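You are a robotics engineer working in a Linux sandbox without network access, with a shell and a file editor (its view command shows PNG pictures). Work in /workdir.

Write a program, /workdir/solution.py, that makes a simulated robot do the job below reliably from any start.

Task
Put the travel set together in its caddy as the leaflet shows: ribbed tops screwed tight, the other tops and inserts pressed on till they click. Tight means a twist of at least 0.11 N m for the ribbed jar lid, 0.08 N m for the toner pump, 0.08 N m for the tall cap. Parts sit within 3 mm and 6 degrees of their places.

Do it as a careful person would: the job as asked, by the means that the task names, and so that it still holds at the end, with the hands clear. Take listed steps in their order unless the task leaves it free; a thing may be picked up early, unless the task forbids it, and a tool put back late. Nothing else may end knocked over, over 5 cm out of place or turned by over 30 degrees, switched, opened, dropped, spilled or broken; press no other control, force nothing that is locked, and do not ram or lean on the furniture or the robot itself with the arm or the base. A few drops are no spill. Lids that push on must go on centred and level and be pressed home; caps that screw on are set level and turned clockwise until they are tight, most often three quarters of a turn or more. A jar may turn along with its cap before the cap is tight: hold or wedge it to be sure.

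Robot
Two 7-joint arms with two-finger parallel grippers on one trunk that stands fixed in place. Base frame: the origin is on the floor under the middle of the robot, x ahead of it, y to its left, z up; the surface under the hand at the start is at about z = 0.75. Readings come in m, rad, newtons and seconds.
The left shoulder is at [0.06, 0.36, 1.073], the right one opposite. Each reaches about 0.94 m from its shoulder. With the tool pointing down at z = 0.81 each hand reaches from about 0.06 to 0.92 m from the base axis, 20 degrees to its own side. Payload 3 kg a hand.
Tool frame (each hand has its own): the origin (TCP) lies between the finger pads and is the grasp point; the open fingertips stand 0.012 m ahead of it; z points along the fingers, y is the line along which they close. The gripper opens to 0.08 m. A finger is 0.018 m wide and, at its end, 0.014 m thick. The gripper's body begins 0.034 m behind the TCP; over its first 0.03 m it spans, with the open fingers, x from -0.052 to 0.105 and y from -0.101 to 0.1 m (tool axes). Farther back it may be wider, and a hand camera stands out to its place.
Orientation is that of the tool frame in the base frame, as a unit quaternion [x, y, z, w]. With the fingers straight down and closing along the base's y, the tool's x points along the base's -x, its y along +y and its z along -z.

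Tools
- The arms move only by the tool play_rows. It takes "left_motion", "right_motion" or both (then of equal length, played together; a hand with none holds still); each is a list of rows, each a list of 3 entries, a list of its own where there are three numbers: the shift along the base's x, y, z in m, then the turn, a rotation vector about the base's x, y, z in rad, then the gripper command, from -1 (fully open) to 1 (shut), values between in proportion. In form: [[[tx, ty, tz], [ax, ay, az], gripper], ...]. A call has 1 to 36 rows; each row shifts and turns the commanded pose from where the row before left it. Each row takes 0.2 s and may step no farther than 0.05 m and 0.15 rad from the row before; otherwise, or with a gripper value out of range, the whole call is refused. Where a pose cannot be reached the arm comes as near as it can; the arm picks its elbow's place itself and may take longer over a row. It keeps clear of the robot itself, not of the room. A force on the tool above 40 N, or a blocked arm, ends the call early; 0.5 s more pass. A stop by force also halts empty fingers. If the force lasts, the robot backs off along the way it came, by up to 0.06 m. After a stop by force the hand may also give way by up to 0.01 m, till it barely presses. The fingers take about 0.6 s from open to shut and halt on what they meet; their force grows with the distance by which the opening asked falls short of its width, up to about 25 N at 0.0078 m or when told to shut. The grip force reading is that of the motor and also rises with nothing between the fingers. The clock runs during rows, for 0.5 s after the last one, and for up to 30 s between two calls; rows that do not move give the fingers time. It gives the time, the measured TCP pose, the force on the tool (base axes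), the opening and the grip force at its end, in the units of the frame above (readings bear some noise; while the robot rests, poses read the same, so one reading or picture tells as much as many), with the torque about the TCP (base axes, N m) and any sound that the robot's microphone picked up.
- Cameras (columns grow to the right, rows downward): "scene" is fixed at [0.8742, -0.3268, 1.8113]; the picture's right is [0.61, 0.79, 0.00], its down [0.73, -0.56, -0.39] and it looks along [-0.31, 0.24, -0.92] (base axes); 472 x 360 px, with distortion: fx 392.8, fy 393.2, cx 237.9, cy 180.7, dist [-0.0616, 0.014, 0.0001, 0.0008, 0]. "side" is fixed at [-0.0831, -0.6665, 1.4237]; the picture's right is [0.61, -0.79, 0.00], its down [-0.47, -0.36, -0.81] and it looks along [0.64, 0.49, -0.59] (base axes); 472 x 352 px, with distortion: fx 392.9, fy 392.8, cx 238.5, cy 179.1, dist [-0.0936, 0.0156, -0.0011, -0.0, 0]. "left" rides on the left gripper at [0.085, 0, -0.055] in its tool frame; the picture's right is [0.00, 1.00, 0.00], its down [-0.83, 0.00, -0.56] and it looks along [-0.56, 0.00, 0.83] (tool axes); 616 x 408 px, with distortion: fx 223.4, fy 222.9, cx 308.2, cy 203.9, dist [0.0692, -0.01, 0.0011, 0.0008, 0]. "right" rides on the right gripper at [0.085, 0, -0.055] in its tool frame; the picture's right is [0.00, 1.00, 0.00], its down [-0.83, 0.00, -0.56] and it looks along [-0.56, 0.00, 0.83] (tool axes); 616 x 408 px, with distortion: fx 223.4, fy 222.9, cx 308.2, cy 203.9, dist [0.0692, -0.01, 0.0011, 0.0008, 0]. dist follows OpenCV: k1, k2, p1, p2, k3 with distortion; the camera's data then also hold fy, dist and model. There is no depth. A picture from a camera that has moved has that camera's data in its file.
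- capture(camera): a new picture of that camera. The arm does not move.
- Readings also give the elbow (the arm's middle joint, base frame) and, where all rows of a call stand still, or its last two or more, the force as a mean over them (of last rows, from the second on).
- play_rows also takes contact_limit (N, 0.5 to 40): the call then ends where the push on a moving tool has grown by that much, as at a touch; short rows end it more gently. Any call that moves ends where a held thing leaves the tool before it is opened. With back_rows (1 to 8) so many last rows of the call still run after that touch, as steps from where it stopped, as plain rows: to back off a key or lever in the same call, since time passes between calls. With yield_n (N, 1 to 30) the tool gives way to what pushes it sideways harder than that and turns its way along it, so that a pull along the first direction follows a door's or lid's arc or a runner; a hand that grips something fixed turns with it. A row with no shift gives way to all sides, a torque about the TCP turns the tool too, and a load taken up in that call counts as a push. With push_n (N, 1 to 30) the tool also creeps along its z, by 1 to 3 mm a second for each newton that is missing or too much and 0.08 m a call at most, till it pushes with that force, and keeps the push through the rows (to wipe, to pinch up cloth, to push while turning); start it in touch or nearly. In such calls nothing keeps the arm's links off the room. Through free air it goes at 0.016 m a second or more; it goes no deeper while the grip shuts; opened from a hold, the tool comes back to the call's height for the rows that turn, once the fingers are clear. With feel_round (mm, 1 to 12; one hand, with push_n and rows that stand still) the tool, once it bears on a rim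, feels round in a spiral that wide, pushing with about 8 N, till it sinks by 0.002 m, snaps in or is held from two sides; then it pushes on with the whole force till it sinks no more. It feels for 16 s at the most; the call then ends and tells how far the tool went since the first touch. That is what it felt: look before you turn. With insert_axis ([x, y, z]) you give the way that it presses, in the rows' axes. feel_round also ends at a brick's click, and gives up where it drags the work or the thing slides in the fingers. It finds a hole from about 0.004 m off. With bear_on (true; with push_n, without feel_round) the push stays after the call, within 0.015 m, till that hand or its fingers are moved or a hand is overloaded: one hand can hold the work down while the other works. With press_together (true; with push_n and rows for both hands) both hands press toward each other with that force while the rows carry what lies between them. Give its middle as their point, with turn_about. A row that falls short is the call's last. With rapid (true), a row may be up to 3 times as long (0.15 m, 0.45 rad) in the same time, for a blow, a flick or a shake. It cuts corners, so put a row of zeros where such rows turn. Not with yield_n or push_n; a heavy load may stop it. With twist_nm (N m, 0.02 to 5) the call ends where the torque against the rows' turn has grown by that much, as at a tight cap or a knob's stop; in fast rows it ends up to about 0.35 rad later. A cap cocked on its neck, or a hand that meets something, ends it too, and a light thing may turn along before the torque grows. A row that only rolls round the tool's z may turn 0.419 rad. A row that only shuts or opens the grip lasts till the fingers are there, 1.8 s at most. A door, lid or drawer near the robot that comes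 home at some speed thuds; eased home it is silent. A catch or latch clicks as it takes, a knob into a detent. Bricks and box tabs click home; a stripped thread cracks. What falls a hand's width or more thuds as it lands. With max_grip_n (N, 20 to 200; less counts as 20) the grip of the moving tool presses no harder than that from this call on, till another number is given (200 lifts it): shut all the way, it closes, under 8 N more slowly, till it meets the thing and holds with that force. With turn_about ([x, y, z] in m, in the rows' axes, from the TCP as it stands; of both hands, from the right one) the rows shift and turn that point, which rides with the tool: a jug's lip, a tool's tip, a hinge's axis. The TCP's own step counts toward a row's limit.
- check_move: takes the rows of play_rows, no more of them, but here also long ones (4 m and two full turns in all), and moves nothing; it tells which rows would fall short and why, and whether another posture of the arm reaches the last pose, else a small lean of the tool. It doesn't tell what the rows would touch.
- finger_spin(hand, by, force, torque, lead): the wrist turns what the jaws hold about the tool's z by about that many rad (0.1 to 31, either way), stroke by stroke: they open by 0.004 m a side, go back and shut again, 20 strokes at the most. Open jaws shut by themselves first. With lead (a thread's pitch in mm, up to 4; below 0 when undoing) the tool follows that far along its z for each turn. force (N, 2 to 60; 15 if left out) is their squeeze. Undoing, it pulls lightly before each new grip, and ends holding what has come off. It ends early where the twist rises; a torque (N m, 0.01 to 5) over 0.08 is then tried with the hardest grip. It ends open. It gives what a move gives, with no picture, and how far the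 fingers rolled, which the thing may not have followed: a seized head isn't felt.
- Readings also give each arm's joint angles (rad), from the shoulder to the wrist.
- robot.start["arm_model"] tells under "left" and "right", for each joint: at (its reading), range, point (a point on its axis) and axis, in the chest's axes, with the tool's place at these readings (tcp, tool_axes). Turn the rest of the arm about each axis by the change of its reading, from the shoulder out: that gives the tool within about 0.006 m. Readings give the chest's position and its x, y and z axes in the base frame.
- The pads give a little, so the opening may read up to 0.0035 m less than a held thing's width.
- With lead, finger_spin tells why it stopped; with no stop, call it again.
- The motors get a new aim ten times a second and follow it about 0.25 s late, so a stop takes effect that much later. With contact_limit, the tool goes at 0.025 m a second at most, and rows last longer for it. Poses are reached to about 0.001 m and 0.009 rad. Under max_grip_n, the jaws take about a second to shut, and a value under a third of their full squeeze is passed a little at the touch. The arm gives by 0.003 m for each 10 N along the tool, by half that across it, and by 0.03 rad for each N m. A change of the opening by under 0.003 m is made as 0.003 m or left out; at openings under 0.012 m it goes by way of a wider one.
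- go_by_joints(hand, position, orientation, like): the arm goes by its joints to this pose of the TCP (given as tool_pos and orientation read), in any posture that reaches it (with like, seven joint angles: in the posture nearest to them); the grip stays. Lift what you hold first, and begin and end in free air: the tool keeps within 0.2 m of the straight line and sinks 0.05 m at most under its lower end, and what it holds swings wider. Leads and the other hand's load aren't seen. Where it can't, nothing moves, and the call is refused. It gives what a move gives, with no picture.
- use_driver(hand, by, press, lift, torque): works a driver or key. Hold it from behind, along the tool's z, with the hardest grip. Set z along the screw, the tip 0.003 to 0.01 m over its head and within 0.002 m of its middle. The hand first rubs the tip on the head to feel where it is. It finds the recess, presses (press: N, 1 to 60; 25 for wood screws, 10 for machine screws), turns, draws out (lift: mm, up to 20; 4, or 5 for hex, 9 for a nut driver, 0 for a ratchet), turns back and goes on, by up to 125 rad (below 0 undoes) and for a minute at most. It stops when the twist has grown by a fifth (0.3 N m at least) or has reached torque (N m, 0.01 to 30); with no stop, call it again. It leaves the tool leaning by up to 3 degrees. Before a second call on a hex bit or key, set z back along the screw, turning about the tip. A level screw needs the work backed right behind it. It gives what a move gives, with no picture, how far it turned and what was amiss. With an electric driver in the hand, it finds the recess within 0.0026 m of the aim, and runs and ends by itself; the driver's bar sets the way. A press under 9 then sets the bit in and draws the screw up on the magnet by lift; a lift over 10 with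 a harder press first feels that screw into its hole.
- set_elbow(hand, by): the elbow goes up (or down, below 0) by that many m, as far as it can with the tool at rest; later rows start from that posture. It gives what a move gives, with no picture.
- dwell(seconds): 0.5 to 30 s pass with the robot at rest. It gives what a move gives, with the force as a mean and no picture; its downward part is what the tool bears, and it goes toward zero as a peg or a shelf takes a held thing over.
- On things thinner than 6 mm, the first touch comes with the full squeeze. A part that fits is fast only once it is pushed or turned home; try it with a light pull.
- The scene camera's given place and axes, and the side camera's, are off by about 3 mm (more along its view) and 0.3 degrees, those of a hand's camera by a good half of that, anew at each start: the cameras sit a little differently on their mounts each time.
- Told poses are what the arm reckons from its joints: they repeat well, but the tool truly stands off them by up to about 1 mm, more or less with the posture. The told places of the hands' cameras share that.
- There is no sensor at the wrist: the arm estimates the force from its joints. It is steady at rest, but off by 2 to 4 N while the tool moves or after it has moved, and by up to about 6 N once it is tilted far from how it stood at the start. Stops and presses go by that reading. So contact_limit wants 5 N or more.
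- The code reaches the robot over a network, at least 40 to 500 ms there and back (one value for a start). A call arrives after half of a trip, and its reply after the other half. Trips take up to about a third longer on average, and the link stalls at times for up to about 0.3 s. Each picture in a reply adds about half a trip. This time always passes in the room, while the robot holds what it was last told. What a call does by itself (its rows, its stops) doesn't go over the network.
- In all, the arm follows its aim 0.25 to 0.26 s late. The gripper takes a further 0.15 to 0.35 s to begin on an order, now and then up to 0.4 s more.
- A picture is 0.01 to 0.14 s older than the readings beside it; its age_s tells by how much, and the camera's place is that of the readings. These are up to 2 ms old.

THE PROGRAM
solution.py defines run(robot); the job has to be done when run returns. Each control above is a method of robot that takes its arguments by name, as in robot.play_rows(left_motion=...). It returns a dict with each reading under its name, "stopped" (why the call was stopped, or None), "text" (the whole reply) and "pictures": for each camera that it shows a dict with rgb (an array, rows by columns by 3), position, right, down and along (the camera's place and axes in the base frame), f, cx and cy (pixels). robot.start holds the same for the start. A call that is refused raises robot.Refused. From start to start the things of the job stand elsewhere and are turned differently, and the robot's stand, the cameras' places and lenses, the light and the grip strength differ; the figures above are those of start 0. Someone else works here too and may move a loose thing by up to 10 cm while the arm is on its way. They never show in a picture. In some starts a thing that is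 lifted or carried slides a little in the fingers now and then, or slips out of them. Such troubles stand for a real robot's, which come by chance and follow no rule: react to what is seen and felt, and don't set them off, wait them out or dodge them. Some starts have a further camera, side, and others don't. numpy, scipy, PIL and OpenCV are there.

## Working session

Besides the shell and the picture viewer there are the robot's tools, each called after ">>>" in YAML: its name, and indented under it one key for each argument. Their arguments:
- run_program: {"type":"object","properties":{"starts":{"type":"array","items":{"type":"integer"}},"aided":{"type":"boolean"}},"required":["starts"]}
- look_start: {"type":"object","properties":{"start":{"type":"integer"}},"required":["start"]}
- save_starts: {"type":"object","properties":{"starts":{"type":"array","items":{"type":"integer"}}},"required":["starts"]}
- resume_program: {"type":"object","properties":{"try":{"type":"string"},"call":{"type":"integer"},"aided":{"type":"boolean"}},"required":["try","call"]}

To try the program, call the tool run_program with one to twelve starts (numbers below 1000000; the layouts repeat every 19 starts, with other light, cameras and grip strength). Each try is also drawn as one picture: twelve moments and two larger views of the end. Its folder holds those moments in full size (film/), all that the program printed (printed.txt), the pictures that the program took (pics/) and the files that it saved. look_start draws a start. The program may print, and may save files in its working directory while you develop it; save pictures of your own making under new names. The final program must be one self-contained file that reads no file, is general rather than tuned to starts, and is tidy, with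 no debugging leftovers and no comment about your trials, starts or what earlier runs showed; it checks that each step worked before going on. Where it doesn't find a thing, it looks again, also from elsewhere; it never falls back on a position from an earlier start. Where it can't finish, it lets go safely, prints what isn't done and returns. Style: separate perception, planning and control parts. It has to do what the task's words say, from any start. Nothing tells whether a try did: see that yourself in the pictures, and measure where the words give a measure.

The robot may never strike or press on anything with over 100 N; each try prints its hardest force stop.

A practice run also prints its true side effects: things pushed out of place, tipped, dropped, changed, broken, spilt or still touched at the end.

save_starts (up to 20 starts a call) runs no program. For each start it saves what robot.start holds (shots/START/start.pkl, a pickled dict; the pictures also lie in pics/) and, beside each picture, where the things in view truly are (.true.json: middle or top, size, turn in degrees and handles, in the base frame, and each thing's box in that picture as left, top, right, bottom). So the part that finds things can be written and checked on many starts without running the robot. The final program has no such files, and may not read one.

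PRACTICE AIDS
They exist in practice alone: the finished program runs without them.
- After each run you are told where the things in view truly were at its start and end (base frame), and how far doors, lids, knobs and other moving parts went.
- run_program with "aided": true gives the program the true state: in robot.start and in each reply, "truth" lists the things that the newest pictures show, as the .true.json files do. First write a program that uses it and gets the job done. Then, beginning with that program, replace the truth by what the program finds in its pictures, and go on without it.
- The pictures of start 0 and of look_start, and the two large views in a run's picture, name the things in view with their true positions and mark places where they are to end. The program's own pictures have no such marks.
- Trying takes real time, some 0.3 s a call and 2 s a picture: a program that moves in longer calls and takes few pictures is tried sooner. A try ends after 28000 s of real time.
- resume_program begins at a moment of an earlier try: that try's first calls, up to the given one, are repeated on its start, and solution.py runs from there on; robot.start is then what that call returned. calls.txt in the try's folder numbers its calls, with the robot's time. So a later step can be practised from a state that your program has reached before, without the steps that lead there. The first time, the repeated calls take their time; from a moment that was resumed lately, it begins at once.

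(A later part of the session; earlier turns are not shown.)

```bash
cd /workdir && cat z_dev.py logv.py summ.py && python summ.py 35 | cut -c1-700
```

```text
# ---- development only ----
import pickle, time, traceback, builtins
LOG, PICS, STATE = [], [0], {}
def print(*a):
    LOG.append(dict(op='print', t=STATE.get('t'), call=STATE.get('n'), args=(' '.join(map(str, a)),)))
    import sys
    x = sys.exc_info()[1]
    if x is not None and not isinstance(x, Setback): LOG[-1]['args'] = ('CRASH ' + traceback.format_exc()[-900:],)
def _plain(x):
    if isinstance(x, View): return ('view', x.index, x.hand, x.opening, x.tool, x.mount, x.gain, x.load and (x.load_name, x.load[1]))
    if isinstance(x, Shape): return 'shape'
    if isinstance(x, (list, tuple)): return type(x)(_plain(v) for v in x)
    if isinstance(x, (Arm,)): return x.hand
    if isinstance(x, Transfer): return ('plan', x.name, x.hand, x.tool, x.grip.pose, x.grip.width, x.goals.kind)
    if isinstance(x, Goals): return x.kind
    if isinstance(x, Shove): return ('plan', x.name, x.hand, x.tool, x.shift, np.linalg.norm(x.shift), 'shove')
    if isinstance(x, Exception): return str(x)
    return x
def _wrap(cls, name, scene=True):
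    f = getattr(cls, name)
    def g(self, *a, **k):
        S = self.scene; e = dict(op=name, t=STATE.get('t'), call=STATE.get('n'), args=_plain(a), before=dict(S.poses), placed=list(S.placed), truth=STATE.get('truth')); LOG.append(e); c = time.process_time()
        try:
            r = f(self, *a, **k); e['result'] = _plain(r); return r
        except Exception as x:
            e['error'] = repr(x); raise
        finally:
            e['after'] = dict(S.poses); e['cpu'] = time.process_time() - c; e['t1'] = STATE.get('t'); e['call1'] = STATE.get('n')
    setattr(cls, name, g)
for _n in [n for n in vars(Observer) if not n.startswith('_') and n not in ('evidence', 'CLOSE', 'follow', 'follow_fixture', 'follow_caddy', 'find_part') and callable(getattr(Observer, n))]: _wrap(Observer, _n)
for _n in ('pick', 'insert', 'feel_in', 'set_down', 'click_on', 'screw_on', 'square_up', 'search', 'find_socket', 'place', 'survey', 'put_aside', 'shove', 'leave'):
    if hasattr(Assembler, _n): _wrap(Assembler, _n)
_wrap(Planner, 'next_move')
_look = Arm.look
def look(self):
    v = _look(self); v.index = STATE['n']; v.load_name = self.load; return v
Arm.look = look
class Recorder:
    def __init__(s, robot): s.r = robot; s.start = robot.start; s.Refused = robot.Refused; STATE['n'] = 0
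    def __getattr__(s, name):
        def f(**k):
            e = dict(op='call', name=name, k=k); LOG.append(e)
            try: o = getattr(s.r, name)(**k)
            except s.Refused as x:
                e['refused'] = str(x); raise
            STATE['n'] += 1; STATE['t'] = o.get('time_s', STATE.get('t')); e['call'] = STATE['n']
            if o.get('truth'): STATE['truth'] = o['truth']
            e['reply'] = {a: b for a, b in o.items() if a not in ('pictures', 'arm_model')}
            return o
        return f
_run, _init = run, Assembler.__init__
def init(self, robot): _init(self, robot); STATE['job'] = self
Assembler.__init__ = init
def run(robot):
    try: _run(Recorder(robot))
    except Exception: print('CRASH', traceback.format_exc())
    S = STATE['job'].scene; said = [e['args'][0] for e in LOG if e['op'] == 'print']
    builtins.print('t=%.0f cpu=%.0f setbacks=%d %s' % (STATE['t'], time.process_time(), sum(s.startswith('Setback') for s in said), ' '.join(s[:90] for s in said if not s.startswith('Setback'))))
    pickle.dump(dict(log=LOG, table=S.table, bare=S.bare), open('log.pkl', 'wb'))
from lib import *
use('a_','b1','b2','b3','b4','b5','c1','c2','c3','c4','c5','c6','d1','d2')
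def rundir(r):
    if '_' in str(r):
        a,b=str(r).split('_'); return f'/workdir/runs/{int(a):03d}_start{b}'
    return glob.glob(f'/workdir/runs/{int(r):03d}_start*')[0]
class Run:
    def __init__(s,r):
        s.dir=rundir(r); s.D=pickle.load(open(s.dir+'/log.pkl','rb')); s.log=s.D['log']
        fs=sorted((f for f in glob.glob(s.dir+'/pics/*.png') if int(f.split('/')[-1].split('_')[0])>0),key=lambda f:int(f.split('/')[-1].split('_')[0])); cs=[e['call'] for e in s.log if e['op']=='call' and e['name']=='capture']
        s.files=dict(zip(cs,fs[-len(cs):]))
    def view(s,v):
        _,i,h,op,tool,mount,gain,load=v; f=s.files[i]
        w=View(loadpic(f),h,op,mount,load and (SHAPES[load[0]],load[1])); w.tool=tool; w.gain=gain; w.index=i; return w
    def scene(s,e):
        S=Scene(); S.poses=dict(e['before']); S.placed=list(e['placed']); S.table=s.D['table']; S.bare=s.D['bare']; return S
    def ops(s,*names): return [e for e in s.log if e['op'] in names]
def tru(e,n):
    for t in e.get('truth') or []:
        if TRUE_NAME.get(t['name'],t['name'])==n: return t
def err(e,n,T):
    t=tru(e,n)
    if T is None: return 'none'
    c=apply(T,SHAPES[n].middle)
    return ('e=%s tilt %.0f/%d'%(((c-t['centre'])*1000).round(1),tilt_of(T)/DEG,t['tilt'])) if t else 'p=%s tilt %.0f'%((c*1000).round(),tilt_of(T)/DEG)
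def tool_of(o,h): return pose(Rotation.from_quat(o[h+'_orientation']).as_matrix(),o[h+'_tool_pos'])
def callstr(e):
    k=e['k']; o=e.get('reply')
    if o is None: return 'REFUSED %s %s'%(e['name'],e.get('refused'))
    if e['name']=='capture': return '%d capture'%e['call']
    h=k.get('hand') or ('left' if 'left_motion' in k else 'right'); T=tool_of(o,h); r=k.get(h+'_motion',[])
    return '%d t%.0f %s %s n%d d=%s %s-> %s yaw %.0f lean %.1f F=%s Mz %.2f w%.1f g%.0f %s %s'%(e['call'],o['time_s'],e['name'][:4],h[0],len(r),(np.sum([x[0] for x in r],0)*1000).round(1) if r else '',' '.join('%s=%s'%(a[:5],b) for a,b in k.items() if a in('contact_limit','push_n','twist_nm')),(T[:3,3]*1000).round(1),heading(-T[:3,0])/DEG,lean_of(T)/DEG,np.round(o[h+'_wrist_force']).astype(int),o[h+'_torque'][2],o[h+'_width']*1000,o[h+'_grasp_force'],(o['stopped'] or '')[:40],o.get('heard',''))
def line(e):
    op,a=e['op'],e.get('args'); r=e.get('result'); x=' ERR '+e['error'][:90] if 'error' in e else ''
    if op=='call': return '      '+callstr(e)
    head='%s t%.0f %s'%(e['call'],e['t'] or 0,op)
    if op=='confirm': n=a[0]; return '%s %s %s: %s -> %s'%(head,n,r,err(e,n,e['before'].get(n)),err(e,n,e['after'].get(n)))
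    if op=='next_move': return '%s %s -> %s cpu %.0f'%(head,a[0],r and '%s %s lean %.0f w%.0f %s'%(r[1],r[2],lean_of(r[3])/DEG,r[5]*1000,r[6]),e['cpu'])
    if op=='grip_seen': return '%s %s d=%s rot %.1f'%(head,a[0],((r-a[1])[:3,3]*1000).round(1),turn_between(r,a[1])/DEG)
    if op=='follow_socket':
        ch={n:((e['after'][n]-T)[:3,3]*1000).round(1) for n,T in e['before'].items() if n in('caddy','pump stand',carriers(a[0])[-1]) and n in e['after'] and differ(T,e['after'][n])}
        return '%s %s %s %s'%(head,a[0],r,' '.join('%s %s %s'%(n,d,err(e,n,e['after'][n])[:24] if tru(e,n) else '') for n,d in ch.items()))
    if op=='measure_seated': return '%s %s %s'%(head,a[0],err(e,a[0],e['after'].get(a[0])))
    if op=='print': return '%s %s'%(head,a[0])
    if op=='feel_in': return '%s short %s tol %.1f calls %d'%(head,r is not None and round(r*1000,1),a[3]*1000,e['call1']-e['call'])
    if op=='find_parts': return '%s %s'%(head,' | '.join('%s %s'%(n,err(e,n,e['after'].get(n))) for n in a[0] if len(a[0])<5 or n not in e['after'] or (tru(e,n) and np.abs(apply(e['after'][n],SHAPES[n].middle)-tru(e,n)['centre']).max()>0.003)))
    if op=='check_neighbours':
        gone=set(e['before'])-set(e['after']); return '%s %s'%(head,gone) if gone else None
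    if op in('pick','find_socket','place','leave') and not x: return None
    return '%s %s %s%s (%.0fs)'%(head,[b for b in a if isinstance(b,str)],r if isinstance(r,(bool,np.bool_)) else '',x,(e['t1'] or 0)-(e['t'] or 0))
if __name__=='__main__':
    R=Run(sys.argv[1]); lo,hi=(map(int,sys.argv[2:4]) if len(sys.argv)>3 else (0,1e9)); calls=len(sys.argv)>4
    for e in R.log:
        if lo<=(e.get('call') or lo)<=hi and (e['op']!='call' or calls or ('refused' in e and len(sys.argv)<4)):
            l=line(e)
            if l: print(l)
from logv import *
def true_turn(R,e):
    n=e['args'][1]; b=STEPS[n].onto; later=[c['reply'] for c in R.log if c['op']=='call' and c.get('call',0)>e['call1'] and 'reply' in c and c['name']=='capture' and tru(c['reply'],n) and tru(c['reply'],b)]
    if not later or not tru(e,n) or not tru(e,b): return '?'
    d=(tru(e,n)['yaw']-tru(e,b)['yaw'])-(tru(later[-1],n)['yaw']-tru(later[-1],b)['yaw']); full=360*STEPS[n].turns
    return '%.0f z%.0f'%(full+(d-full+180)%360-180,1000*tru(later[-1],n)['centre'][2])
def summary(r):
    R=Run(r); out=[]
    for e in R.log:
        op,a,res=e['op'],e.get('args'),e.get('result')
        if op=='call':
            o=e.get('reply')
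            if o is None: out.append('REFUSED '+e['name'])
            elif o.get('heard') not in (None,'','snap') : out.append('%d heard %s'%(e['call'],o['heard']))
            elif o.get('stopped') and not any(k in e['k'] for k in ('contact_limit','twist_nm')): out.append('%d STOP %s'%(e['call'],o['stopped'][:70]))
        elif op=='print' and 'complete' not in a[0]: out.append('%s %s'%(e['call'],a[0] if 'CRASH' in a[0] else a[0][:90]))
        elif op=='feel_in' and (e['call1']-e['call']>2 or (res is not None and abs(res)>0.0018)): out.append('%d feel %s short %s x%d'%(e['call'],name,res and round(res*1000,1),e['call1']-e['call']))
        elif op=='next_move':
            if res: name=res[1]
            if res is None or res[6]!='seat' or res[1]!=a[0]: out.append('%d plan %s: %s'%(e['call'],a[0],res and '%s %s w%.0f'%(res[1] if res[1]!=a[0] else '',res[6],res[5]*1000)))
        elif op=='grip_seen' and differ(res,a[1]): out.append(line(e))
        elif op=='click_on' and (not res or e['call1']-e['call']>6): out.append('%d click %s %s x%d'%(e['call'],a[1],res,e['call1']-e['call']))
        elif op=='screw_on':
            t=-sum(x[1][2] for c in R.log if c['op']=='call' and e['call']<c.get('call',0)<=e['call1'] and 'push_n' in c['k'] for k,v in c['k'].items() if 'motion' in k for x in v)/DEG
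            out.append('screw %s %s %.0f/%s'%(a[1].split()[1],bool(res),t,true_turn(R,e)))
        elif op=='follow_socket' and not res: out.append('%d unseen socket %s'%(e['call'],a[0]))
        elif op in('search','put_aside'): out.append('%d %s %s'%(e['call'],op,a))
        elif op=='leave' and e['call1']-e['call']>4: out.append('%d CLING %s'%(e['call'],a[1]))
        elif op=='find_parts':
            l=line(e).split('find_parts')[1].strip()
            if l: out.append('%d found %s'%(e['call'],l))
        elif op in('confirm','measure_seated'):
            T,t=e['after'].get(a[0]),tru(e,a[0])
            if T is None or (t and np.abs(apply(T,SHAPES[a[0]].middle)-t['centre']).max()>0.0022): out.append(line(e))
    g=max(max(e['reply'].get(h+'_grasp_force',0) for h in HANDS) for e in R.log if 'reply' in e)
    print('==',r,'grip %.0f:'%g,' | '.join(out))
if __name__=='__main__':
    for a in sys.argv[1:]:
        for r in ([a] if '_' in a else ['%s_%s'%(a,d.split('start')[-1]) for d in sorted(glob.glob('runs/%03d_start*'%int(a)))]): summary(r)
== 35_3 grip 44: 115 t235 grip_seen cream refill d=[-1.8 -0.1  6.9] rot 0.1 | 116 feel cream refill short -1.9 x1 | 125 Setback: the wide cover is not quite where it seemed to be. | screw lid True 567/449 z800 | 228 heard thud | 228 Setback: the talc shaker slipped out of the fingers. | 228 search ('talc shaker',) | 236 found talc shaker e=[ 0.7 -0.  -0.2] tilt 90/90 | 236 plan talc shaker:  floor w65 | 244 Setback: the fingers did not get hold of the talc shaker. | 244 plan talc shaker:  floor w65 | 250 Setback: the talc shaker is not quite where it seemed to be. | 250 plan talc shaker:  floor w65 | 258 Setback: the fingers did not get hold of the talc shaker. | 258 plan talc shaker:  floor
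== 35_53 grip 42: 115 feel cream refill short -2.1 x1 | screw lid True 465/450 z800 | 295 plan toner pump:  floor w27 | 311 plan toner pump:  neck w27 | screw pump True 575/540 z815 | 408 plan pump button:  floor w18 | 453 feel tall cap short 0.9 x3 | screw cap True 590/450 z831 | 484 plan narrow cover:  floor w26 | 513 feel narrow cover short -0.4 x3 | 516 click narrow cover True x7
== 35_57 grip 38: 59 feel lip balm short 0.5 x3 | 120 feel cream refill short -1.8 x1 | 143 plan balm cap:  floor w20 | 148 plan balm cap:  floor w20 | screw lid True 465/450 z800 | 319 plan toner pump:  stand w27 | screw pump True 635/540 z815 | 401 t738 confirm talc cap False: p=[ 565. -488.  766.] tilt 0 -> none | 401 Setback: the talc cap has been moved. | 401 search ('talc cap',) | 407 found talc cap p=[ 604. -405.  767.] tilt 0 | screw cap True 565/450 z831 | 509 click narrow cover True x8
== 35_58 grip 43: 27 found lip balm e=[ 3.4  0.7 -4.8] tilt 0/0 | balm cap e=[3.2 1.1 0.5] tilt 0/0 | jar lid e=[ 3.6  0.2 -3.5] tilt 1/0 | roller bottle e=[3.  0.8 0.2] tilt 0/0 | toner bottle e=[ 3.8  1.6 -3.2] tilt 0/0 | toner pump none | 27 search ('toner pump',) | 34 found toner pump none | 44 found toner pump e=[-0.8  1.9  0.6] tilt 90/88 | 69 t158 confirm lip balm True: e=[ 3.4  0.7 -4.8] tilt 0/0 -> e=[ 2.  -3.6 -0.9] tilt 0/0 | 77 feel lip balm short 20.1 x13 | 96 feel lip balm short 2.4 x7 | 107 t211 measure_seated lip balm e=[ 0.8 -5.2 -3.4] tilt 1/0 | 111 t217 confirm square jar True: e=[ 2.5  0.  -0.6] tilt 0/0 -> e=[ 4.8  0.8 -3.2] tilt 1/0 | 125 t238 measure_seated square jar 
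== 35_61 grip 30: 29 plan brush handle:  floor w23 | 43 plan brush handle:  floor w23 | 90 feel lip balm short 0.1 x3 | 146 feel cream refill short -2.0 x1 | 156 Setback: the wide cover is not quite where it seemed to be. | screw lid True 465/450 z800 | 277 plan toner bottle:  floor w35 | 349 plan toner pump:  floor w3 | 363 plan toner pump:  stand w27 | screw pump True 585/540 z815 | screw cap True 605/449 z831 | 541 feel narrow cover short -0.9 x3 | 544 click narrow cover True x7
== 35_62 grip 45: 112 feel cream refill short -2.2 x1 | 137 plan balm cap:  floor w20 | screw lid True 470/450 z800 | 324 heard thud | 324 Setback: the ball holder slipped out of the fingers. | 324 search ('ball holder',) | 330 found ball holder e=[ 0.1  0.2 -0. ] tilt 0/0 | 349 plan toner pump:  floor w3 | 366 plan toner pump:  stand w27 | 379 t751 grip_seen toner pump d=[ 0.2 -0.3  2.3] rot 0.1 | 395 t781 grip_seen toner pump d=[-0.2 -0.2  2.5] rot 0.1 | 396 feel toner pump short 2.9 x13 | 414 t817 grip_seen toner pump d=[ 0.2 -0.1  3.3] rot 0.0 | 414 unseen socket toner pump | 424 unseen socket toner pump | 434 unseen socket toner pump | 444 unseen socket toner pump | 450 Setback: the pla
== 35_64 grip 24: screw lid True 465/450 z800 | 209 t369 grip_seen talc shaker d=[ 0.2 -0.1 20.2] rot 0.1 | 210 feel talc shaker short 1.1 x3 | 290 plan toner pump:  floor w3 | 304 plan toner pump:  stand w27 | 319 t568 grip_seen toner pump d=[-6.2 -0.1  4.9] rot 6.3 | screw pump True 575/540 z815 | 380 plan talc cap:  floor w37 | screw cap True 595/451 z831 | 496 Setback: the narrow cover is not quite where it seemed to be.
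== 35_66 grip 31: screw lid True 465/450 z800 | 218 plan roller bottle:  floor w34 | 234 plan roller bottle:  floor w34 | 238 Setback: the roller bottle is not quite where it seemed to be. | 238 plan roller bottle:  floor w34 | 244 t494 confirm roller bottle True: e=[0.8 0.1 0.8] tilt 89/90 -> e=[-8.3  0.  -0.8] tilt 90/90 | 244 Setback: the roller bottle is not quite where it seemed to be. | 244 plan roller bottle:  floor w34 | 252 Setback: the roller bottle is not quite where it seemed to be. | 252 plan roller bottle:  floor w34 | 306 plan sifter:  floor w32 | 362 plan toner pump:  floor w27 | 378 plan toner pump:  stand w27 | screw pump True 595/539 z815 | screw cap True 565/449 z831 | 55
== 35_68 grip 29: 27 plan brush handle:  floor w23 | 31 t81 confirm brush handle True: e=[-0.1  0.5  1.2] tilt 53/51 -> e=[-0.5  0.8  2.6] tilt 53/51 | 51 STOP stopped in row 7 (right hand): the held thing left the tool; the comma | 51 Setback: the brush handle slipped out of the fingers. | 51 search ('brush handle',) | 57 found brush handle e=[ 0.7 -1.  -0.1] tilt 90/90 | 57 plan brush handle:  floor w23 | 82 t167 grip_seen brush handle d=[ 1.3 -0.2 -1.8] rot 0.0 | 136 t262 grip_seen brush head d=[ 1.4 -0.  -1.9] rot 0.0 | 137 feel brush head short 1.5 x13 | 178 Setback: the wide cover is not quite where it seemed to be. | 191 t360 grip_seen wide cover d=[-15.9   0.   -1.2] rot 58.0 | 191 S
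== 35_69 grip 31: 75 t172 grip_seen square jar d=[-0.5  0.1  4. ] rot 0.0 | 86 t198 confirm brush head False: p=[ 696. -361.  768.] tilt 0 -> none | 86 Setback: the brush head has been moved. | 86 search ('brush head',) | 92 found brush head p=[ 667. -316.  768.] tilt 0 | screw lid True 485/450 z800 | 205 unseen socket jar lid | 213 unseen socket jar lid | 225 unseen socket talc shaker | 241 plan roller bottle:  floor w34 | 248 Setback: the fingers met something on their way to the roller bottle. | 248 plan roller bottle:  floor w34 | 252 Setback: the roller bottle is not quite where it seemed to be. | 252 plan roller bottle:  floor w34 | 266 plan roller bottle:  floor w34 | 270 Setback: the
== 35_70 grip 36: 27 plan brush handle: talc shaker floor w38 | 31 t88 confirm talc shaker False: e=[ 75.7 -52.3  -0.3] tilt 0/0 -> none | 31 Setback: the talc shaker has been moved. | 31 search ('talc shaker',) | 37 found talc shaker e=[-0.6 -0.4 -0.6] tilt 0/0 | 37 plan brush handle:  shove w36 | 46 search ('brush handle',) | 55 found brush handle e=[ 0.   0.2 -0.3] tilt 90/90 | 55 plan brush handle:  floor w54 | 69 plan brush handle:  floor w23 | 73 Setback: the brush handle is not quite where it seemed to be. | 73 plan brush handle:  floor w23 | 143 plan brush head:  floor w31 | 194 plan wide cover:  floor w32 | 221 t474 grip_seen wide cover d=[-18.    0.   -3.4] rot 61.1 | 221 Setback: 
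== 35_71 grip 44: 154 search ('pump button',) | 160 found pump button e=[-0.4  0.1  0.2] tilt 0/0 | screw lid True 465/450 z800 | 204 plan talc shaker: roller ball floor w20 | 292 plan ball holder:  floor w26 | 328 plan toner pump:  stand w27 | screw pump True 655/540 z815 | 470 feel tall cap short 1.1 x3 | screw cap True 540/451 z831 | 511 click narrow cover True x7
```

```bash
cd /workdir && cat src/d2_planner.py
```

```text
ROOMY = 15 * MM
FINGER_PLAY = 9 * MM
WIDE_PLAY = 32 * MM  # opening that far strips off a part that clings to a pad
SAG = 14 * MM
HOVER = 27 * MM  # a part that has slid down as far as it can is still clear
STEEPEST = 56 * DEG
SHOVE_GAP = 6 * MM
HOPELESS = 40  # the cost of a place where a part cannot be grasped
PARKED = {hand: pose(pointing_down(side * 40 * DEG), [0.42, side * 0.62, 1.1]) for hand, side in zip(HANDS, (1, -1))}


def hull(opening, sweep=0.0, load=None, grip=None):
    """Boxes round a hand with their safety margins, drawn back by the sweep, and round a load that may yet sag."""
    margins = np.array([1.2, 1.2, 2, 2, 2, 2, 3, 3, 3, 5, 5, 3, 3]) * MM
    boxes = gripper_boxes(opening) + margins[:, None, None] * np.array([-1, 1])[:, None]
    boxes[:, 0, 2] -= sweep
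    if load:
        cloud = SHAPES[load].sparse_cloud
        slices = np.array_split(apply(grip.pose, cloud[np.argsort(cloud[:, 2])]), 4)
        boxes = np.vstack([boxes, [(points.min(0), points.max(0) + SAG * UP) for points in slices]])
    return boxes


def box_corners(boxes):
    return np.array([corner for box in boxes for corner in itertools.product(*box.T)])


def distance_to_boxes(points, tools, boxes):
    """For each tool pose, how far the points stay from the boxes that ride on it, up to ROOMY."""
    least = np.full(len(tools), ROOMY)
    middles, halves = boxes.mean(1).astype(np.float32), (np.diff(boxes, axis=1)[:, 0] / 2).astype(np.float32)
    for chunk in (slice(first, first + 24) for first in range(0, len(tools), 24)):
        R, t = tools[chunk, :3, :3], tools[chunk, :3, 3]
        centres, extents = middles @ R.transpose(0, 2, 1) + t[:, None], (halves + ROOMY) @ np.abs(R).transpose(0, 2, 1)
        for middle, half, low, high in zip(middles, halves, (centres - extents).min(0), (centres + extents).max(0)):
            near = points[((points > low) & (points < high)).all(1)]
            if len(near):
                local = R.transpose(0, 2, 1).astype(np.float32) @ (near.T - t[..., None]).astype(np.float32)
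                least[chunk] = np.minimum(least[chunk], (np.abs(local - middle[:, None]) - half[:, None]).max(1).min(1))
    return least


def crowding(room):
    """The cost of having only so much room."""
    return np.where(room < 0, np.inf, 3 * (1 - room / ROOMY) ** 2)


def lean_of(tools):
    return np.arccos(np.clip(-tools[..., 2, 2], -1, 1))


def resting(shape, spot, yaw, slant):
    """The pose of a shape that is slanted, then turned about the vertical, and touches the ground over the spot."""
    R = turn(yaw * UP) @ turn([0, slant, 0])
    return pose(R, spot + resting_heights(shape, R[None]) * UP - R @ shape.heart)


def standoff(name):
    """How far from its grasp a hand is clear of the part."""
    return max(45 * MM, SHAPES[name].height - STEPS[name].hold + 32 * MM)


@dataclass(eq=False)
class Grip:
    """A way to hold a part: its pose in the tool frame, its width between the fingers, and a cost."""

    pose: np.ndarray
    width: float
    cost: float = 0.0

    def displaced(self, error):
        """The grip that comes about if the part is off by a small motion; the jaws undo some of that."""
        return Grip(pose(turn(rotvec_of(error[:3, :3]) * [0, 1, 0]), error[:3, 3] * [1, 0, 1]) @ self.pose, self.width)

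    def narrowed(self, shape, down, width):
        """The grip after the part has slid down until only that width of it is left between the pads."""
        for slide in np.arange(0, 0.03, MM):
            x, y, z = np.abs(apply(self.pose, shape.cloud) + slide * down - PAD_MIDDLE * UP).T
            if 2 * y[(x < 7 * MM) & (z < 9 * MM)].max(initial=0) < width + 3 * MM:
                break
        return Grip(shifted(self.pose, slide * down), width)


def grip_across(lean, height, aside, width, cost):
    """A grip across the part's axis: the pads' middle is at that height, and so far off the axis toward the hand."""
    tool = pose(pointing_down(0, lean), [np.sign(lean) * aside, 0, height])
    return Grip(inverse(backed_off(tool, PAD_MIDDLE)), width, cost + (aside / (7 * MM)) ** 2)


@cache
def standing_grips(name, straight):
    """The ways to hold a standing part: straight along its axis, or also at a slant."""
    step = STEPS[name]
    tall = SHAPES[name].width(step.hold - MM, 2.5 * MM) > step.width - MM
    return [grip_across(lean * DEG, step.hold - PAD_MIDDLE + higher * MM, 0, step.width, 0.2 * higher)
            for lean in ([0] if straight else [0, -15, 15, -28, 30, 45]) for higher in (0, 2.5, 5)[:2 + (tall and lean != 0)]]


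@cache
def lying_grips(name):
    """The ways to hold a lying part: across it wherever its wall is even, and from end to end if it is short."""
    shape, best = SHAPES[name], STEPS[name].hold - PAD_MIDDLE
    asides, found = np.array([0, 2.5, 5, 7]) * MM, []
    for height in (best + 4 * MM, best, *np.arange(best - 6 * MM, 4 * MM, -12 * MM)):
        width = shape.width(height, 12 * MM)
        if shape.width(height, 6 * MM) > width - MM:
            cost = np.sqrt(abs(height - best) / (20 * MM)) + (abs(width - STEPS[name].width) > 2 * MM)
            found += [grip_across(way * lean * DEG, height, aside, width, cost) for way in (-1, 1) for aside in asides
                      for lean in (0, 15, 25, 35, 40, 45, 50, 55, 60, 75, 90, 105, 120, 135)]
    if shape.height < 0.07 and name != "lip balm":
        for flip, aside in itertools.product((1, -1), asides):
            tool = pose(turn([0, np.pi / 2, 0]) @ pointing_down(flip * np.pi / 2), [aside, 0, shape.height / 2])
            found.append(Grip(inverse(backed_off(tool, PAD_MIDDLE)), shape.height, 2.5 + (aside / (7 * MM)) ** 2))
    return found


@cache
def inverted_grips(name):
    """The ways to hold a part that stands on its head, at a slant from which it can be laid down."""
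    shape = SHAPES[name]
    widths = {height: shape.width(height, 12 * MM) for height in np.arange(-2, 16, 4) * MM}
    return [grip_across(lean * DEG, height, aside * MM, width, abs(height - 8 * MM) / (10 * MM)) for height, width in widths.items()
            if shape.width(height, 8 * MM) > width - MM for lean in (-150, -135, -130, 130, 135, 150) for aside in (0, 3, 6)]


@dataclass
class Goals:
    """Poses in which a part may be left, with their costs, and the things that the hand may come close to there."""

    kind: str  # "seat", "floor", or for hanging the pump "stand" or "neck"
    poses: np.ndarray
    costs: np.ndarray
    near: tuple = ()


@dataclass
class Transfer:
    """A plan to pick a part up: with which hand, how the part's frame lies in it, and where it is to go."""

    name: str
    hand: str
    tool: np.ndarray
    grip: Grip
    goals: Goals


@dataclass
class Shove:
    """A plan to push a part along with the shut fingers, from a tool pose beside it."""

    name: str
    hand: str
    tool: np.ndarray
    shift: np.ndarray


@dataclass
class Route:
    """Straight moves, then perhaps a swing by the joints into a posture, and straight moves on from there."""

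    first: list
    posture: np.ndarray = None
    then: list = ()


class Planner:
    """Chooses grasps, places, viewpoints and routes that keep an arm clear of the scene and of the parked arm."""

    def __init__(self, scene, kinematics):
        self.scene, self.kinematics = scene, kinematics
        self.parked = {hand: arm.body(arm.relaxed(PARKED[hand])[0]) for hand, arm in kinematics.items()}
        self.failures = []

    def room(self, tools, boxes, ignore=()):
        """How far a hand stays from the things of the scene at each pose; below 0 if it touches them or the table."""
        corners = box_corners(boxes) @ tools[:, :3, :3].transpose(0, 2, 1) + tools[:, None, :3, 3]
        above = (corners[..., 2] - floor_under(corners, self.scene.mats, 4 * MM)).min(1)
        room = np.where(above < 0, above, ROOMY)
        room[above >= 0] = distance_to_boxes(self.scene.obstacles(ignore), tools[above >= 0], boxes)
        return room

    def arm_room(self, hand, postures):
        """How far the arm stays from the parked arm, the table and the larger things in each posture."""
        balls, radii = self.kinematics[hand].balls(postures), Kinematics.BALLS
        other, other_radii = self.parked[HANDS[hand == "left"]]
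        gaps = [(np.linalg.norm(balls[:, :, None] - other, axis=3) - other_radii).min(2) - radii - 0.01,
                balls[:, :5, 2] - radii[:5] - TABLE - 0.03]
        gaps += [shape.distance(apply(inverse(T), balls[:, :5])) - radii[:5] for shape, T in self.scene.things() if shape.reach > 0.04]
        return np.hstack(gaps).min(1)

    def passable(self, hand, postures):
        """Whether the arm stays clear on its way, or at least comes no nearer to anything than it is at first."""
        room = self.arm_room(hand, postures)
        return room.min() > min(room[0], 0) - 3 * MM

    def distrust(self, name, hand):
        """The cost of using a hand again whose plans for a part have failed."""
        return 1.5 * sum(plan.name == name and plan.hand == hand for plan in self.failures)

    def lifted(self, hand, T, height):
        """The pose raised to that height; at the limits of the arm's reach it also moves away from them."""
        wrist = (backed_off(T, 0.21)[:3, 3] - self.kinematics[hand].points[0]) * [1, 1, 0]
        rise, reach = max(height - T[2, 3], 0), np.linalg.norm(wrist)
        return shifted(T, rise * UP + np.clip(np.clip(reach, 0.35, 0.78) - reach, -rise, rise) * wrist / reach)

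    def strain(self, hand, tools, bound_for=None):
        """The cost of reaching each pose and of rising from it, and the postures for it."""
        arm = self.kinematics[hand]
        postures, slack = arm.relaxed(tools, bound_for)
        hovers, room = [backed_off(T, 0.055) for T in tools], self.arm_room(hand, postures)
        for away in (hovers, [raised(T, 0.02) for T in tools], [self.lifted(hand, T, 0.93) for T in hovers]):
            moved, reached = arm.solve(away, postures, False, 10)
            slack, room = np.minimum(slack, np.where(reached, arm.slack(moved), -1)), np.minimum(room, self.arm_room(hand, moved))
        costs = 8 * np.maximum(0.6 - slack, 0) ** 2 + crowding(np.minimum(room, ROOMY))
        return np.where(slack > 0.15, costs, np.inf), postures

    def grasps(self, name, straight):
        """The tool poses that grasp a part where it is, with their grips and costs."""
        shape, T = SHAPES[name], self.scene.poses[name]
        standing = tilt_of(T) < 30 * DEG
        frames = spun(T, 4) if shape.square else spun(T @ pose(turn(heading(T[2, :3]) * UP)), 36 if standing else 48)
        if name == "roller ball" and straight:
            slants = [turned_about(T, slant * DEG * level(way * DEG), apply(T, shape.heart))
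                      for slant in (15, 30) for way in range(0, 360, 45)]
            frames = np.vstack([frames, *(spun(slanted, 24) for slanted in slants)])
        kinds = standing_grips(name, straight) if standing else inverted_grips(name) if tilt_of(T) > 150 * DEG else lying_grips(name)
        tools = np.vstack([frames @ inverse(grip.pose) for grip in kinds])
        kinds = np.repeat(kinds, len(frames))
        keep = (lean_of(tools) < STEEPEST) & (np.abs(tools[:, 2, 1]) < np.sin(24 * DEG))
        tools, kinds = tools[keep], kinds[keep]
        costs = np.array([grip.cost for grip in kinds]) + lean_of(tools) ** 2 + (not straight) * 3 * np.abs(tools[:, 2, 1])
        for gaps in (np.abs(tools - plan.tool) for plan in self.failures):
            costs += 3 * (gaps.max((1, 2)) < 0.6) * (gaps[:, :3, 3].max(1) < 12 * MM)
        widths = np.round([grip.width for grip in kinds], 3)
        for width in set(widths):
            boxes, alike = hull(min(width + FINGER_PLAY, 0.08), standoff(name)), np.flatnonzero(widths == width)
            costs[alike] += crowding(self.room(tools[alike], boxes, (name,)))
            alike = alike[np.isfinite(costs[alike])]
            costs[alike[distance_to_boxes(apply(T, shape.sparse_cloud), tools[alike], boxes) < -MM]] = np.inf
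        keep = np.isfinite(costs)
        return tools[keep], kinds[keep], costs[keep]

    def socket(self, name, kind):
        """The part's place in the caddy, or where the pump hangs until it is taken anew."""
        poses = spun(self.scene.socket(name, kind), 4 if SHAPES[name].square else 24)
        return Goals(kind, poses, np.zeros(len(poses)), ("pump stand",) if kind == "stand" else ("caddy", *self.scene.stack(name)))

    def seating_hands(self, name):
        """The hands that reach a part's seat and have room there."""
        tools = np.vstack([self.releases(name, grip, self.socket(name, "seat"))[0] for grip in standing_grips(name, True)])
        return [hand for hand in HANDS if len(tools) and np.isfinite(self.strain(hand, tools)[0]).any()]

    def onward_cost(self, name, T, hands):
        """The cost for one of the hands of taking a part from above if it stood at that pose."""
        return self.grasp_costs(name, spun(T, 12) @ inverse(standing_grips(name, True)[0].pose), hands).min()

    def upright_rests(self, name, shun):
        """Places to stand a part up; it may be let go at a slant from which it settles upright."""
        shape = SHAPES[name]
        foot = shape.solids[0].profile
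        tipping = min(np.arctan2(foot[foot[:, 1] == 0, 0].max() + shape.solids[0].core.min(), shape.heart[2]), 35 * DEG)
        poses, costs, hands = [], [], self.seating_hands(name) or HANDS
        for cost, spot in self.scene.free_spots(name, shun):
            cost += min(self.onward_cost(name, pose(None, spot), hands), 20)
            for yaw, share in itertools.product(range(0, 360, 30), (0, -0.2, 0.2, -0.4, 0.4)):
                poses.append(resting(shape, spot, yaw * DEG, share * tipping))
                costs.append(cost + 3 * abs(share))
        return Goals("floor", np.reshape(poses, (-1, 4, 4)), np.array(costs))

    def lying_rests(self, name, shun):
        """Places to lay a part down from which it can be stood up. It may be let go with its foot still a little up."""
        shape, spots = SHAPES[name], self.scene.free_spots(name, shun)
        flat, slanted = (np.reshape([resting(shape, spot, yaw * DEG, -tilt * DEG) for _, spot in spots for yaw in range(0, 360, 20)], (-1, 4, 4))
                         for tilt in (90, 104))
        grasp = pose(pointing_down(np.pi, -45 * DEG), [8 * MM, 0, STEPS[name].hold])
        costs = np.repeat([cost for cost, _ in spots], 18) + self.grasp_costs(name, flat @ grasp, HANDS)
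        poses, costs = np.vstack([flat, slanted]), np.r_[costs, costs + 6]
        return Goals("floor", np.vstack([poses, poses @ pose(turn(np.pi * UP))]), np.tile(costs, 2))

    def rests_as_held(self, name, R):
        """Places to leave a part whose axes can only be turned about the vertical."""
        shape, spots = SHAPES[name], self.scene.free_spots(name, ())
        lift, turned = resting_heights(shape, R[None]) * UP, [turn(yaw * DEG * UP) @ R for yaw in range(0, 360, 45)]
< truncated lines 284-291 >
...n hands] + [np.full(len(tools), np.inf)], axis=0)

    def releases(self, name, grip, goals):
        """The tool poses that leave a part so gripped at one of the goals, and their costs."""
        tools = goals.poses @ inverse(grip.pose)
        keep = (lean_of(tools) < STEEPEST) & np.isfinite(goals.costs)
        keep &= goals.kind == "floor" or abs(grip.width - STEPS[name].width) < 2 * MM
        tools, boxes = tools[keep], hull(grip.width + FINGER_PLAY, standoff(name))
        costs = goals.costs[keep] + lean_of(tools) ** 2 + crowding(self.room(tools, boxes, (name, *goals.near)))
        best = np.argsort(costs)[:min(40, np.isfinite(costs).sum())]
        return tools[best], costs[best]

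    def transfer(self, name, goals):
        """The best plan that brings a part from where it is to one of the goals, or None."""
        tools, kinds, costs = self.grasps(name, goals.kind == "seat")
        plans = []
        for grip in dict.fromkeys(kinds[np.argsort(costs)]):
            picks = np.flatnonzero(kinds == grip)
            if plans and costs[picks].min() > min(cost for cost, _ in plans) - 0.5:
                break
            drops, drop_costs = self.releases(name, grip, goals)
            for hand in HANDS if len(drops) else ():
                (pick_strain, before), (drop_strain, after) = self.strain(hand, tools[picks]), self.strain(hand, drops)
                total = (costs[picks] + pick_strain)[:, None] + drop_costs + drop_strain + self.distrust(name, hand)
                total += 0.3 * np.abs(before[:, None] - after).max(2) + 0.1 * np.abs(before - Kinematics.REST).sum(1)[:, None]
                best = picks[total.min(1).argmin()]
                if np.isfinite(total.min()):
                    plans.append((total.min(), Transfer(name, hand, tools[best], grip, goals)))
        return min(plans, key=lambda plan: plan[0])[1] if plans else None

    def release(self, hand, posture, name, grip, goals):
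        """The best tool pose for leaving a held part at one of the goals, or None."""
        tools, costs = self.releases(name, grip, goals)
        if not len(tools):
            return None
        strain, postures = self.strain(hand, tools)
        costs = costs + strain + 0.5 * np.abs(postures - posture).max(1)
        return tools[costs.argmin()] if np.isfinite(costs.min()) else None

    def rests(self, name, shun=()):
        """The places for putting a part aside, away from the points to shun: upright ones first, then lying ones."""
        if name != "toner pump":
            yield self.upright_rests(name, shun)
        elif name not in self.scene.poses or tilt_of(self.scene.poses[name]) > 30 * DEG:
            if np.isfinite(self.onward_cost(name, self.scene.socket(name, "stand"), self.seating_hands(name) or HANDS)):
                yield self.socket(name, "stand")
            if "toner bottle" in self.scene.placed:
                yield self.socket(name, "neck")
        yield self.lying_rests(name, shun)

    def relocation(self, name, shun=()):
        """A plan that puts a part aside, or None."""
        return next(filter(None, (self.transfer(name, goals) for goals in self.rests(name, shun))), None)

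    def own_move(self, name):
        """If the part's seat is free, a plan that takes it there or else to a better place to start from."""
        if not self.seating_hands(name):
            return None
        plan = self.transfer(name, self.socket(name, "seat")) if tilt_of(self.scene.poses[name]) < 26 * DEG else None
        return plan or self.relocation(name)

    def supposing(self, changes):
        """A planner for the scene with some things elsewhere, or gone where their pose is None."""
        other = copy.copy(self)
        other.scene = copy.copy(self.scene)
        other.scene.poses = {name: T for name, T in {**self.scene.poses, **changes}.items() if T is not None}
        return other

    def best_grasp_cost(self, name):
        tools, _, costs = (np.concatenate(both) for both in zip(self.grasps(name, True), self.grasps(name, False)))
        best = np.argsort(costs)[:150]
        return min((costs[best] + self.strain(hand, tools[best])[0]).min() for hand in HANDS) if len(best) else np.inf

    def free_run(self, name, way):
        """How far a part can slide in a direction until it meets a thing, a mat's edge or the table's."""
        shape, T, slabs = SHAPES[name], self.scene.poses[name], self.scene.slabs
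        points, cloud = apply(inverse(T), self.scene.obstacles((name,))), apply(T, shape.sparse_cloud)
        gap = min(shape.distance(points).min(), 5 * MM) - 2 * MM
        floor = max(floor_under(cloud, slabs).max(), cloud[:, 2].min() + 2 * MM)
        for run in np.arange(0, 0.15, 5 * MM):
            inland = cv2.pointPolygonTest(self.scene.table.astype(np.float32), (apply(T, shape.heart) + run * way)[:2].tolist(), True)
            if (shape.distance(points - run * way @ T[:3, :3]).min() < gap or inland < shape.reach + 0.02
                    or floor_under(cloud + run * way, slabs).max() > floor):
                break
        return run - 5 * MM

    def pushers(self, name, way):
        """Tool poses that have the shut fingertips low down just behind a part, with a flat side toward it."""
        shape, T, across = SHAPES[name], self.scene.poses[name], np.cross(UP, way)
        cloud, heart, tips = apply(T, shape.cloud), apply(T, shape.heart), box_corners(gripper_boxes(0)[:2])
        behind = ((heart - cloud) @ way)[np.abs((cloud - heart) @ across) < 12 * MM].max()
        tools = []
        for yaw, lean, roll in itertools.product(range(0, 360, 90), (0, -20, 20, -40, 40), (0, -20, 20)):
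            R = turn((heading(way) + yaw * DEG) * UP) @ turn([roll * DEG, 0, 0]) @ pointing_down(0, lean * DEG)
            corners = tips @ R.T
            place = heart - (behind + SHOVE_GAP + (corners @ way).max()) * way - (corners.mean(0) @ across) * across
            floor = max(floor_under(place, self.scene.slabs[:-1], 25 * MM), cloud[:, 2].min())
            lows = np.arange(floor + 3 * MM, max(heart[2], floor + 4 * MM), 6 * MM)
            tools += [pose(R, [*place[:2], low - corners[:, 2].min()]) for low in lows]
        tools = np.array(tools)
        return tools[distance_to_boxes(cloud, tools, hull(0, standoff(name))) > 0]

    def shoves(self, name, way):
        """The plans for pushing a part ever farther in a direction, with their costs.

        A push may fall short, so it is judged by the worse of its last two stages."""
        shape, T, tools = SHAPES[name], self.scene.poses[name], self.pushers(name, way)
        costs = lean_of(tools) ** 2 + 100 * (tools[:, 2, 3] - TABLE) + crowding(self.room(tools, hull(0, standoff(name)), (name,)))
        before = HOPELESS
        for length in np.arange(0.015, self.free_run(name, way) - SHOVE_GAP, 0.015):
            ends, there = tools.copy(), shifted(T, length * way)
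            ends[:, :3, 3] += (length + SHOVE_GAP) * way
            fine = np.isfinite(costs) & (self.room(ends, hull(0), (name,)) > 0)
            tools, ends, costs = tools[fine], ends[fine], costs[fine]
            if not fine.any():
                return
            clearance = shape.distance(apply(inverse(there), self.scene.obstacles((name,)))).min()
            after = min(self.supposing({name: there}).best_grasp_cost(name), HOPELESS)
            outcome, before = (after + max(before, after)) / 2 - 300 * min(clearance, 0.03) + 15 * length, after
            for hand in HANDS:
                total = outcome + costs + self.strain(hand, tools)[0] + self.strain(hand, ends)[0] + self.distrust(name, hand)
                if np.isfinite(total.min()):
                    yield total.min(), Shove(name, hand, tools[total.argmin()], (length + SHOVE_GAP) * way)

    def shove(self, name):
        """The best plan that pushes a part to where it can be grasped, or at least has more room, or None."""
        T = self.scene.poses[name]
        standing = tilt_of(T) < 30 * DEG
        angles = heading(T[:3, 0 if standing else 2]) + np.arange(0, 360, 30 if standing and not SHAPES[name].square else 90) * DEG
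        plans = [plan for angle in angles for plan in self.shoves(name, level(angle))] if self.seating_hands(name) else []
        return min(plans, key=lambda plan: plan[0])[1] if plans else None

    def next_move(self, name):
        """The next plan on the way to seating a part. Parts that block it, or that it would shut in, are moved first."""
        seat, place = self.scene.seat(name), self.scene.poses[name][:3, 3]
        seated = self.supposing({name: seat})
        for other in self.scene.loose_near([seat[:3, 3]], name):
            plan = np.isinf(seated.best_grasp_cost(other)) and self.relocation(other, [seat[:3, 3]])
            if plan:
                return plan
        blockers = self.scene.loose_near([place, seat[:3, 3]], name)
        for means, count in itertools.product((Planner.own_move, Planner.shove), range(len(blockers) + 1)):
            plan = means(self.supposing(dict.fromkeys(blockers[:count])), name)
            if plan and count:
                plan = next(filter(None, (self.relocation(other, [place, seat[:3, 3]]) for other in reversed(blockers[:count]))), None)
            if plan:
                return plan
        return None

    def opening(self, name, tool, width, most=2 * FINGER_PLAY):
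        """A finger opening for going round a part: up to so much more than its width, as far as there is room."""
        for opening in np.minimum(width + np.arange(most, FINGER_PLAY + MM, -FINGER_PLAY / 2), 0.08):
            if self.room(tool[None], hull(opening, standoff(name)), (name,))[0] > 2 * MM:
                return opening
        return min(width + FINGER_PLAY, 0.08)

    def still_fits(self, name, tool, opening):
        """Whether a grasp that has been adjusted keeps the hand off the other things."""
        return self.room(tool[None], hull(opening, standoff(name)), (name,))[0] > -MM

    def lift(self, name, T):
        """How far a part at that pose has to rise to be clear of the things round it."""
        points, shape = apply(inverse(T), self.scene.obstacles((name,))), SHAPES[name]
        points = points[np.linalg.norm(points - shape.middle, axis=1) < shape.reach + 0.1]
        rises = np.arange(0.02, 0.1, 0.01)
        return next((rise for rise in rises if shape.distance(points - rise * T[2, :3]).min(initial=1) > 6 * MM), 0.1)

    def viewpoint(self, hand, posture, eye, target):
        """A tool pose that has the camera at about that place, with the target well in view, or None."""
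        axes = np.array([pointing_down(yaw * DEG, lean * DEG) for yaw in range(0, 360, 20) for lean in range(0, 41, 10)])
        sight = unit(target - eye) @ (axes @ CAMERA_MOUNT[:3, :3])
        costs = 2 * (sight[:, 0] / 0.55) ** 4 + 2 * ((sight[:, 1] + 0.12) / 0.25) ** 4
        for height in (0, 0.04, 0.08):
            tools = np.array([pose(R, eye + height * UP - R @ CAMERA_MOUNT[:3, 3]) for R in axes[costs < 4]])
            if len(tools):
                strain, postures = self.strain(hand, tools)
                total = costs[costs < 4] + strain + np.abs(postures - posture).max(1)
                total[self.room(tools, hull(0.08)) < ROOMY] = np.inf
                if np.isfinite(total.min()):
                    return tools[total.argmin()]
        return None

    def second_view(self, hand, tool, target, boxes, bound_for=None):
        """A tool pose near the given one from which the camera sees the target from another side, or None."""
        toward = (target - apply(tool, CAMERA_MOUNT[:3, 3])) * [1, 1, 0]
        nearer = toward * max(0.0, 1 - 0.025 / max(np.linalg.norm(toward), MM))
        best = [nearer] * bool(np.linalg.norm(nearer) > 0.045 and lean_of(tool) < 25 * DEG)
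        wide, narrow = ([size * level(heading(tool[:3, 1]) + way * DEG) for way in ways]
                        for size, ways in ((0.07, (0, 180)), (0.045, (0, 180, 45, 135, 225, 315))))
        tools = np.array([shifted(tool, shift + height * UP) for shifts in (best + wide, narrow)
                          for height in (0.01, 0.04, 0.07) for shift in shifts])
        fine = np.isfinite(self.strain(hand, tools, bound_for)[0]) & (self.room(tools, boxes) > 8 * MM)
        return tools[fine.argmax()] if fine.any() else None

    def turning_range(self, hand, posture, tool, name):
        """How far a hand round a seated part can turn about the vertical, clockwise and the other way."""
        arm, boxes = self.kinematics[hand], hull(STEPS[name].width + FINGER_PLAY)
        ranges, sense = [], np.sign(arm.forward(posture)[1][0, 6, 2])
        for way in (-1, 1):
            angles = np.arange(0, max(way * sense * (limit[6] - posture[6]) for limit in (arm.low, arm.high)) - 0.3, 5 * DEG)
            tools = np.reshape([turned_about(tool, way * angle * UP, tool[:3, 3]) for angle in angles], (-1, 4, 4))
            blocked = np.flatnonzero(self.room(tools, boxes, (name, "caddy", *self.scene.stack(name))) < MM)
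            ranges.append(max(0, (blocked[0] if len(blocked) else len(angles)) - 1) * 5 * DEG)
        return ranges

    def route(self, hand, posture, start, goal, boxes, bound_for=None):
        """A way to the goal that rises no higher than it must and ends in a good posture, or None."""
        arm = self.kinematics[hand]
        (wanted,), (slack,) = arm.relaxed(goal, bound_for)
        direct = None
        for height in np.arange(max(start[2, 3], goal[2, 3]), 1.2, 0.015):
            corners = [start, self.lifted(hand, start, height), self.lifted(hand, goal, height), goal]
            if self.room(waypoints(corners[1:3], 0.015, 0.12), boxes).min() > 0.8 * ROOMY:
                postures = arm.follow(posture, corners)
                if postures is not None and self.passable(hand, postures):
                    direct = Route(corners[1:])
                    if np.abs(postures[-1] - wanted).max() < 0.6 and arm.slack(postures[-1]) > min(0.3, slack - 0.1):
                        return direct
                break
        return (slack > 0 and self.swing_route(hand, posture, start, wanted, goal, boxes)) or direct

    def swing_route(self, hand, posture, start, wanted, goal, boxes):
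        """A route that goes by the joints, high above the things, or None."""
        arm = self.kinematics[hand]
        for height in np.arange(0.94, 1.15, 0.05):
            leaving, landing = self.lifted(hand, start, height), self.lifted(hand, goal, height)
            up, down = arm.follow(posture, [start, leaving]), arm.follow(wanted, [goal, landing])
            if up is None or down is None:
                continue
            postures = np.linspace(up[-1], down[-1], 30)
            tools = np.array([raised(T, -0.02) for T in arm.tools(postures)])
            if self.room(tools, boxes).min() >= ROOMY and self.passable(hand, np.vstack([up, postures, down])):
                return Route([leaving], down[-1], [landing, goal])
        return None
```

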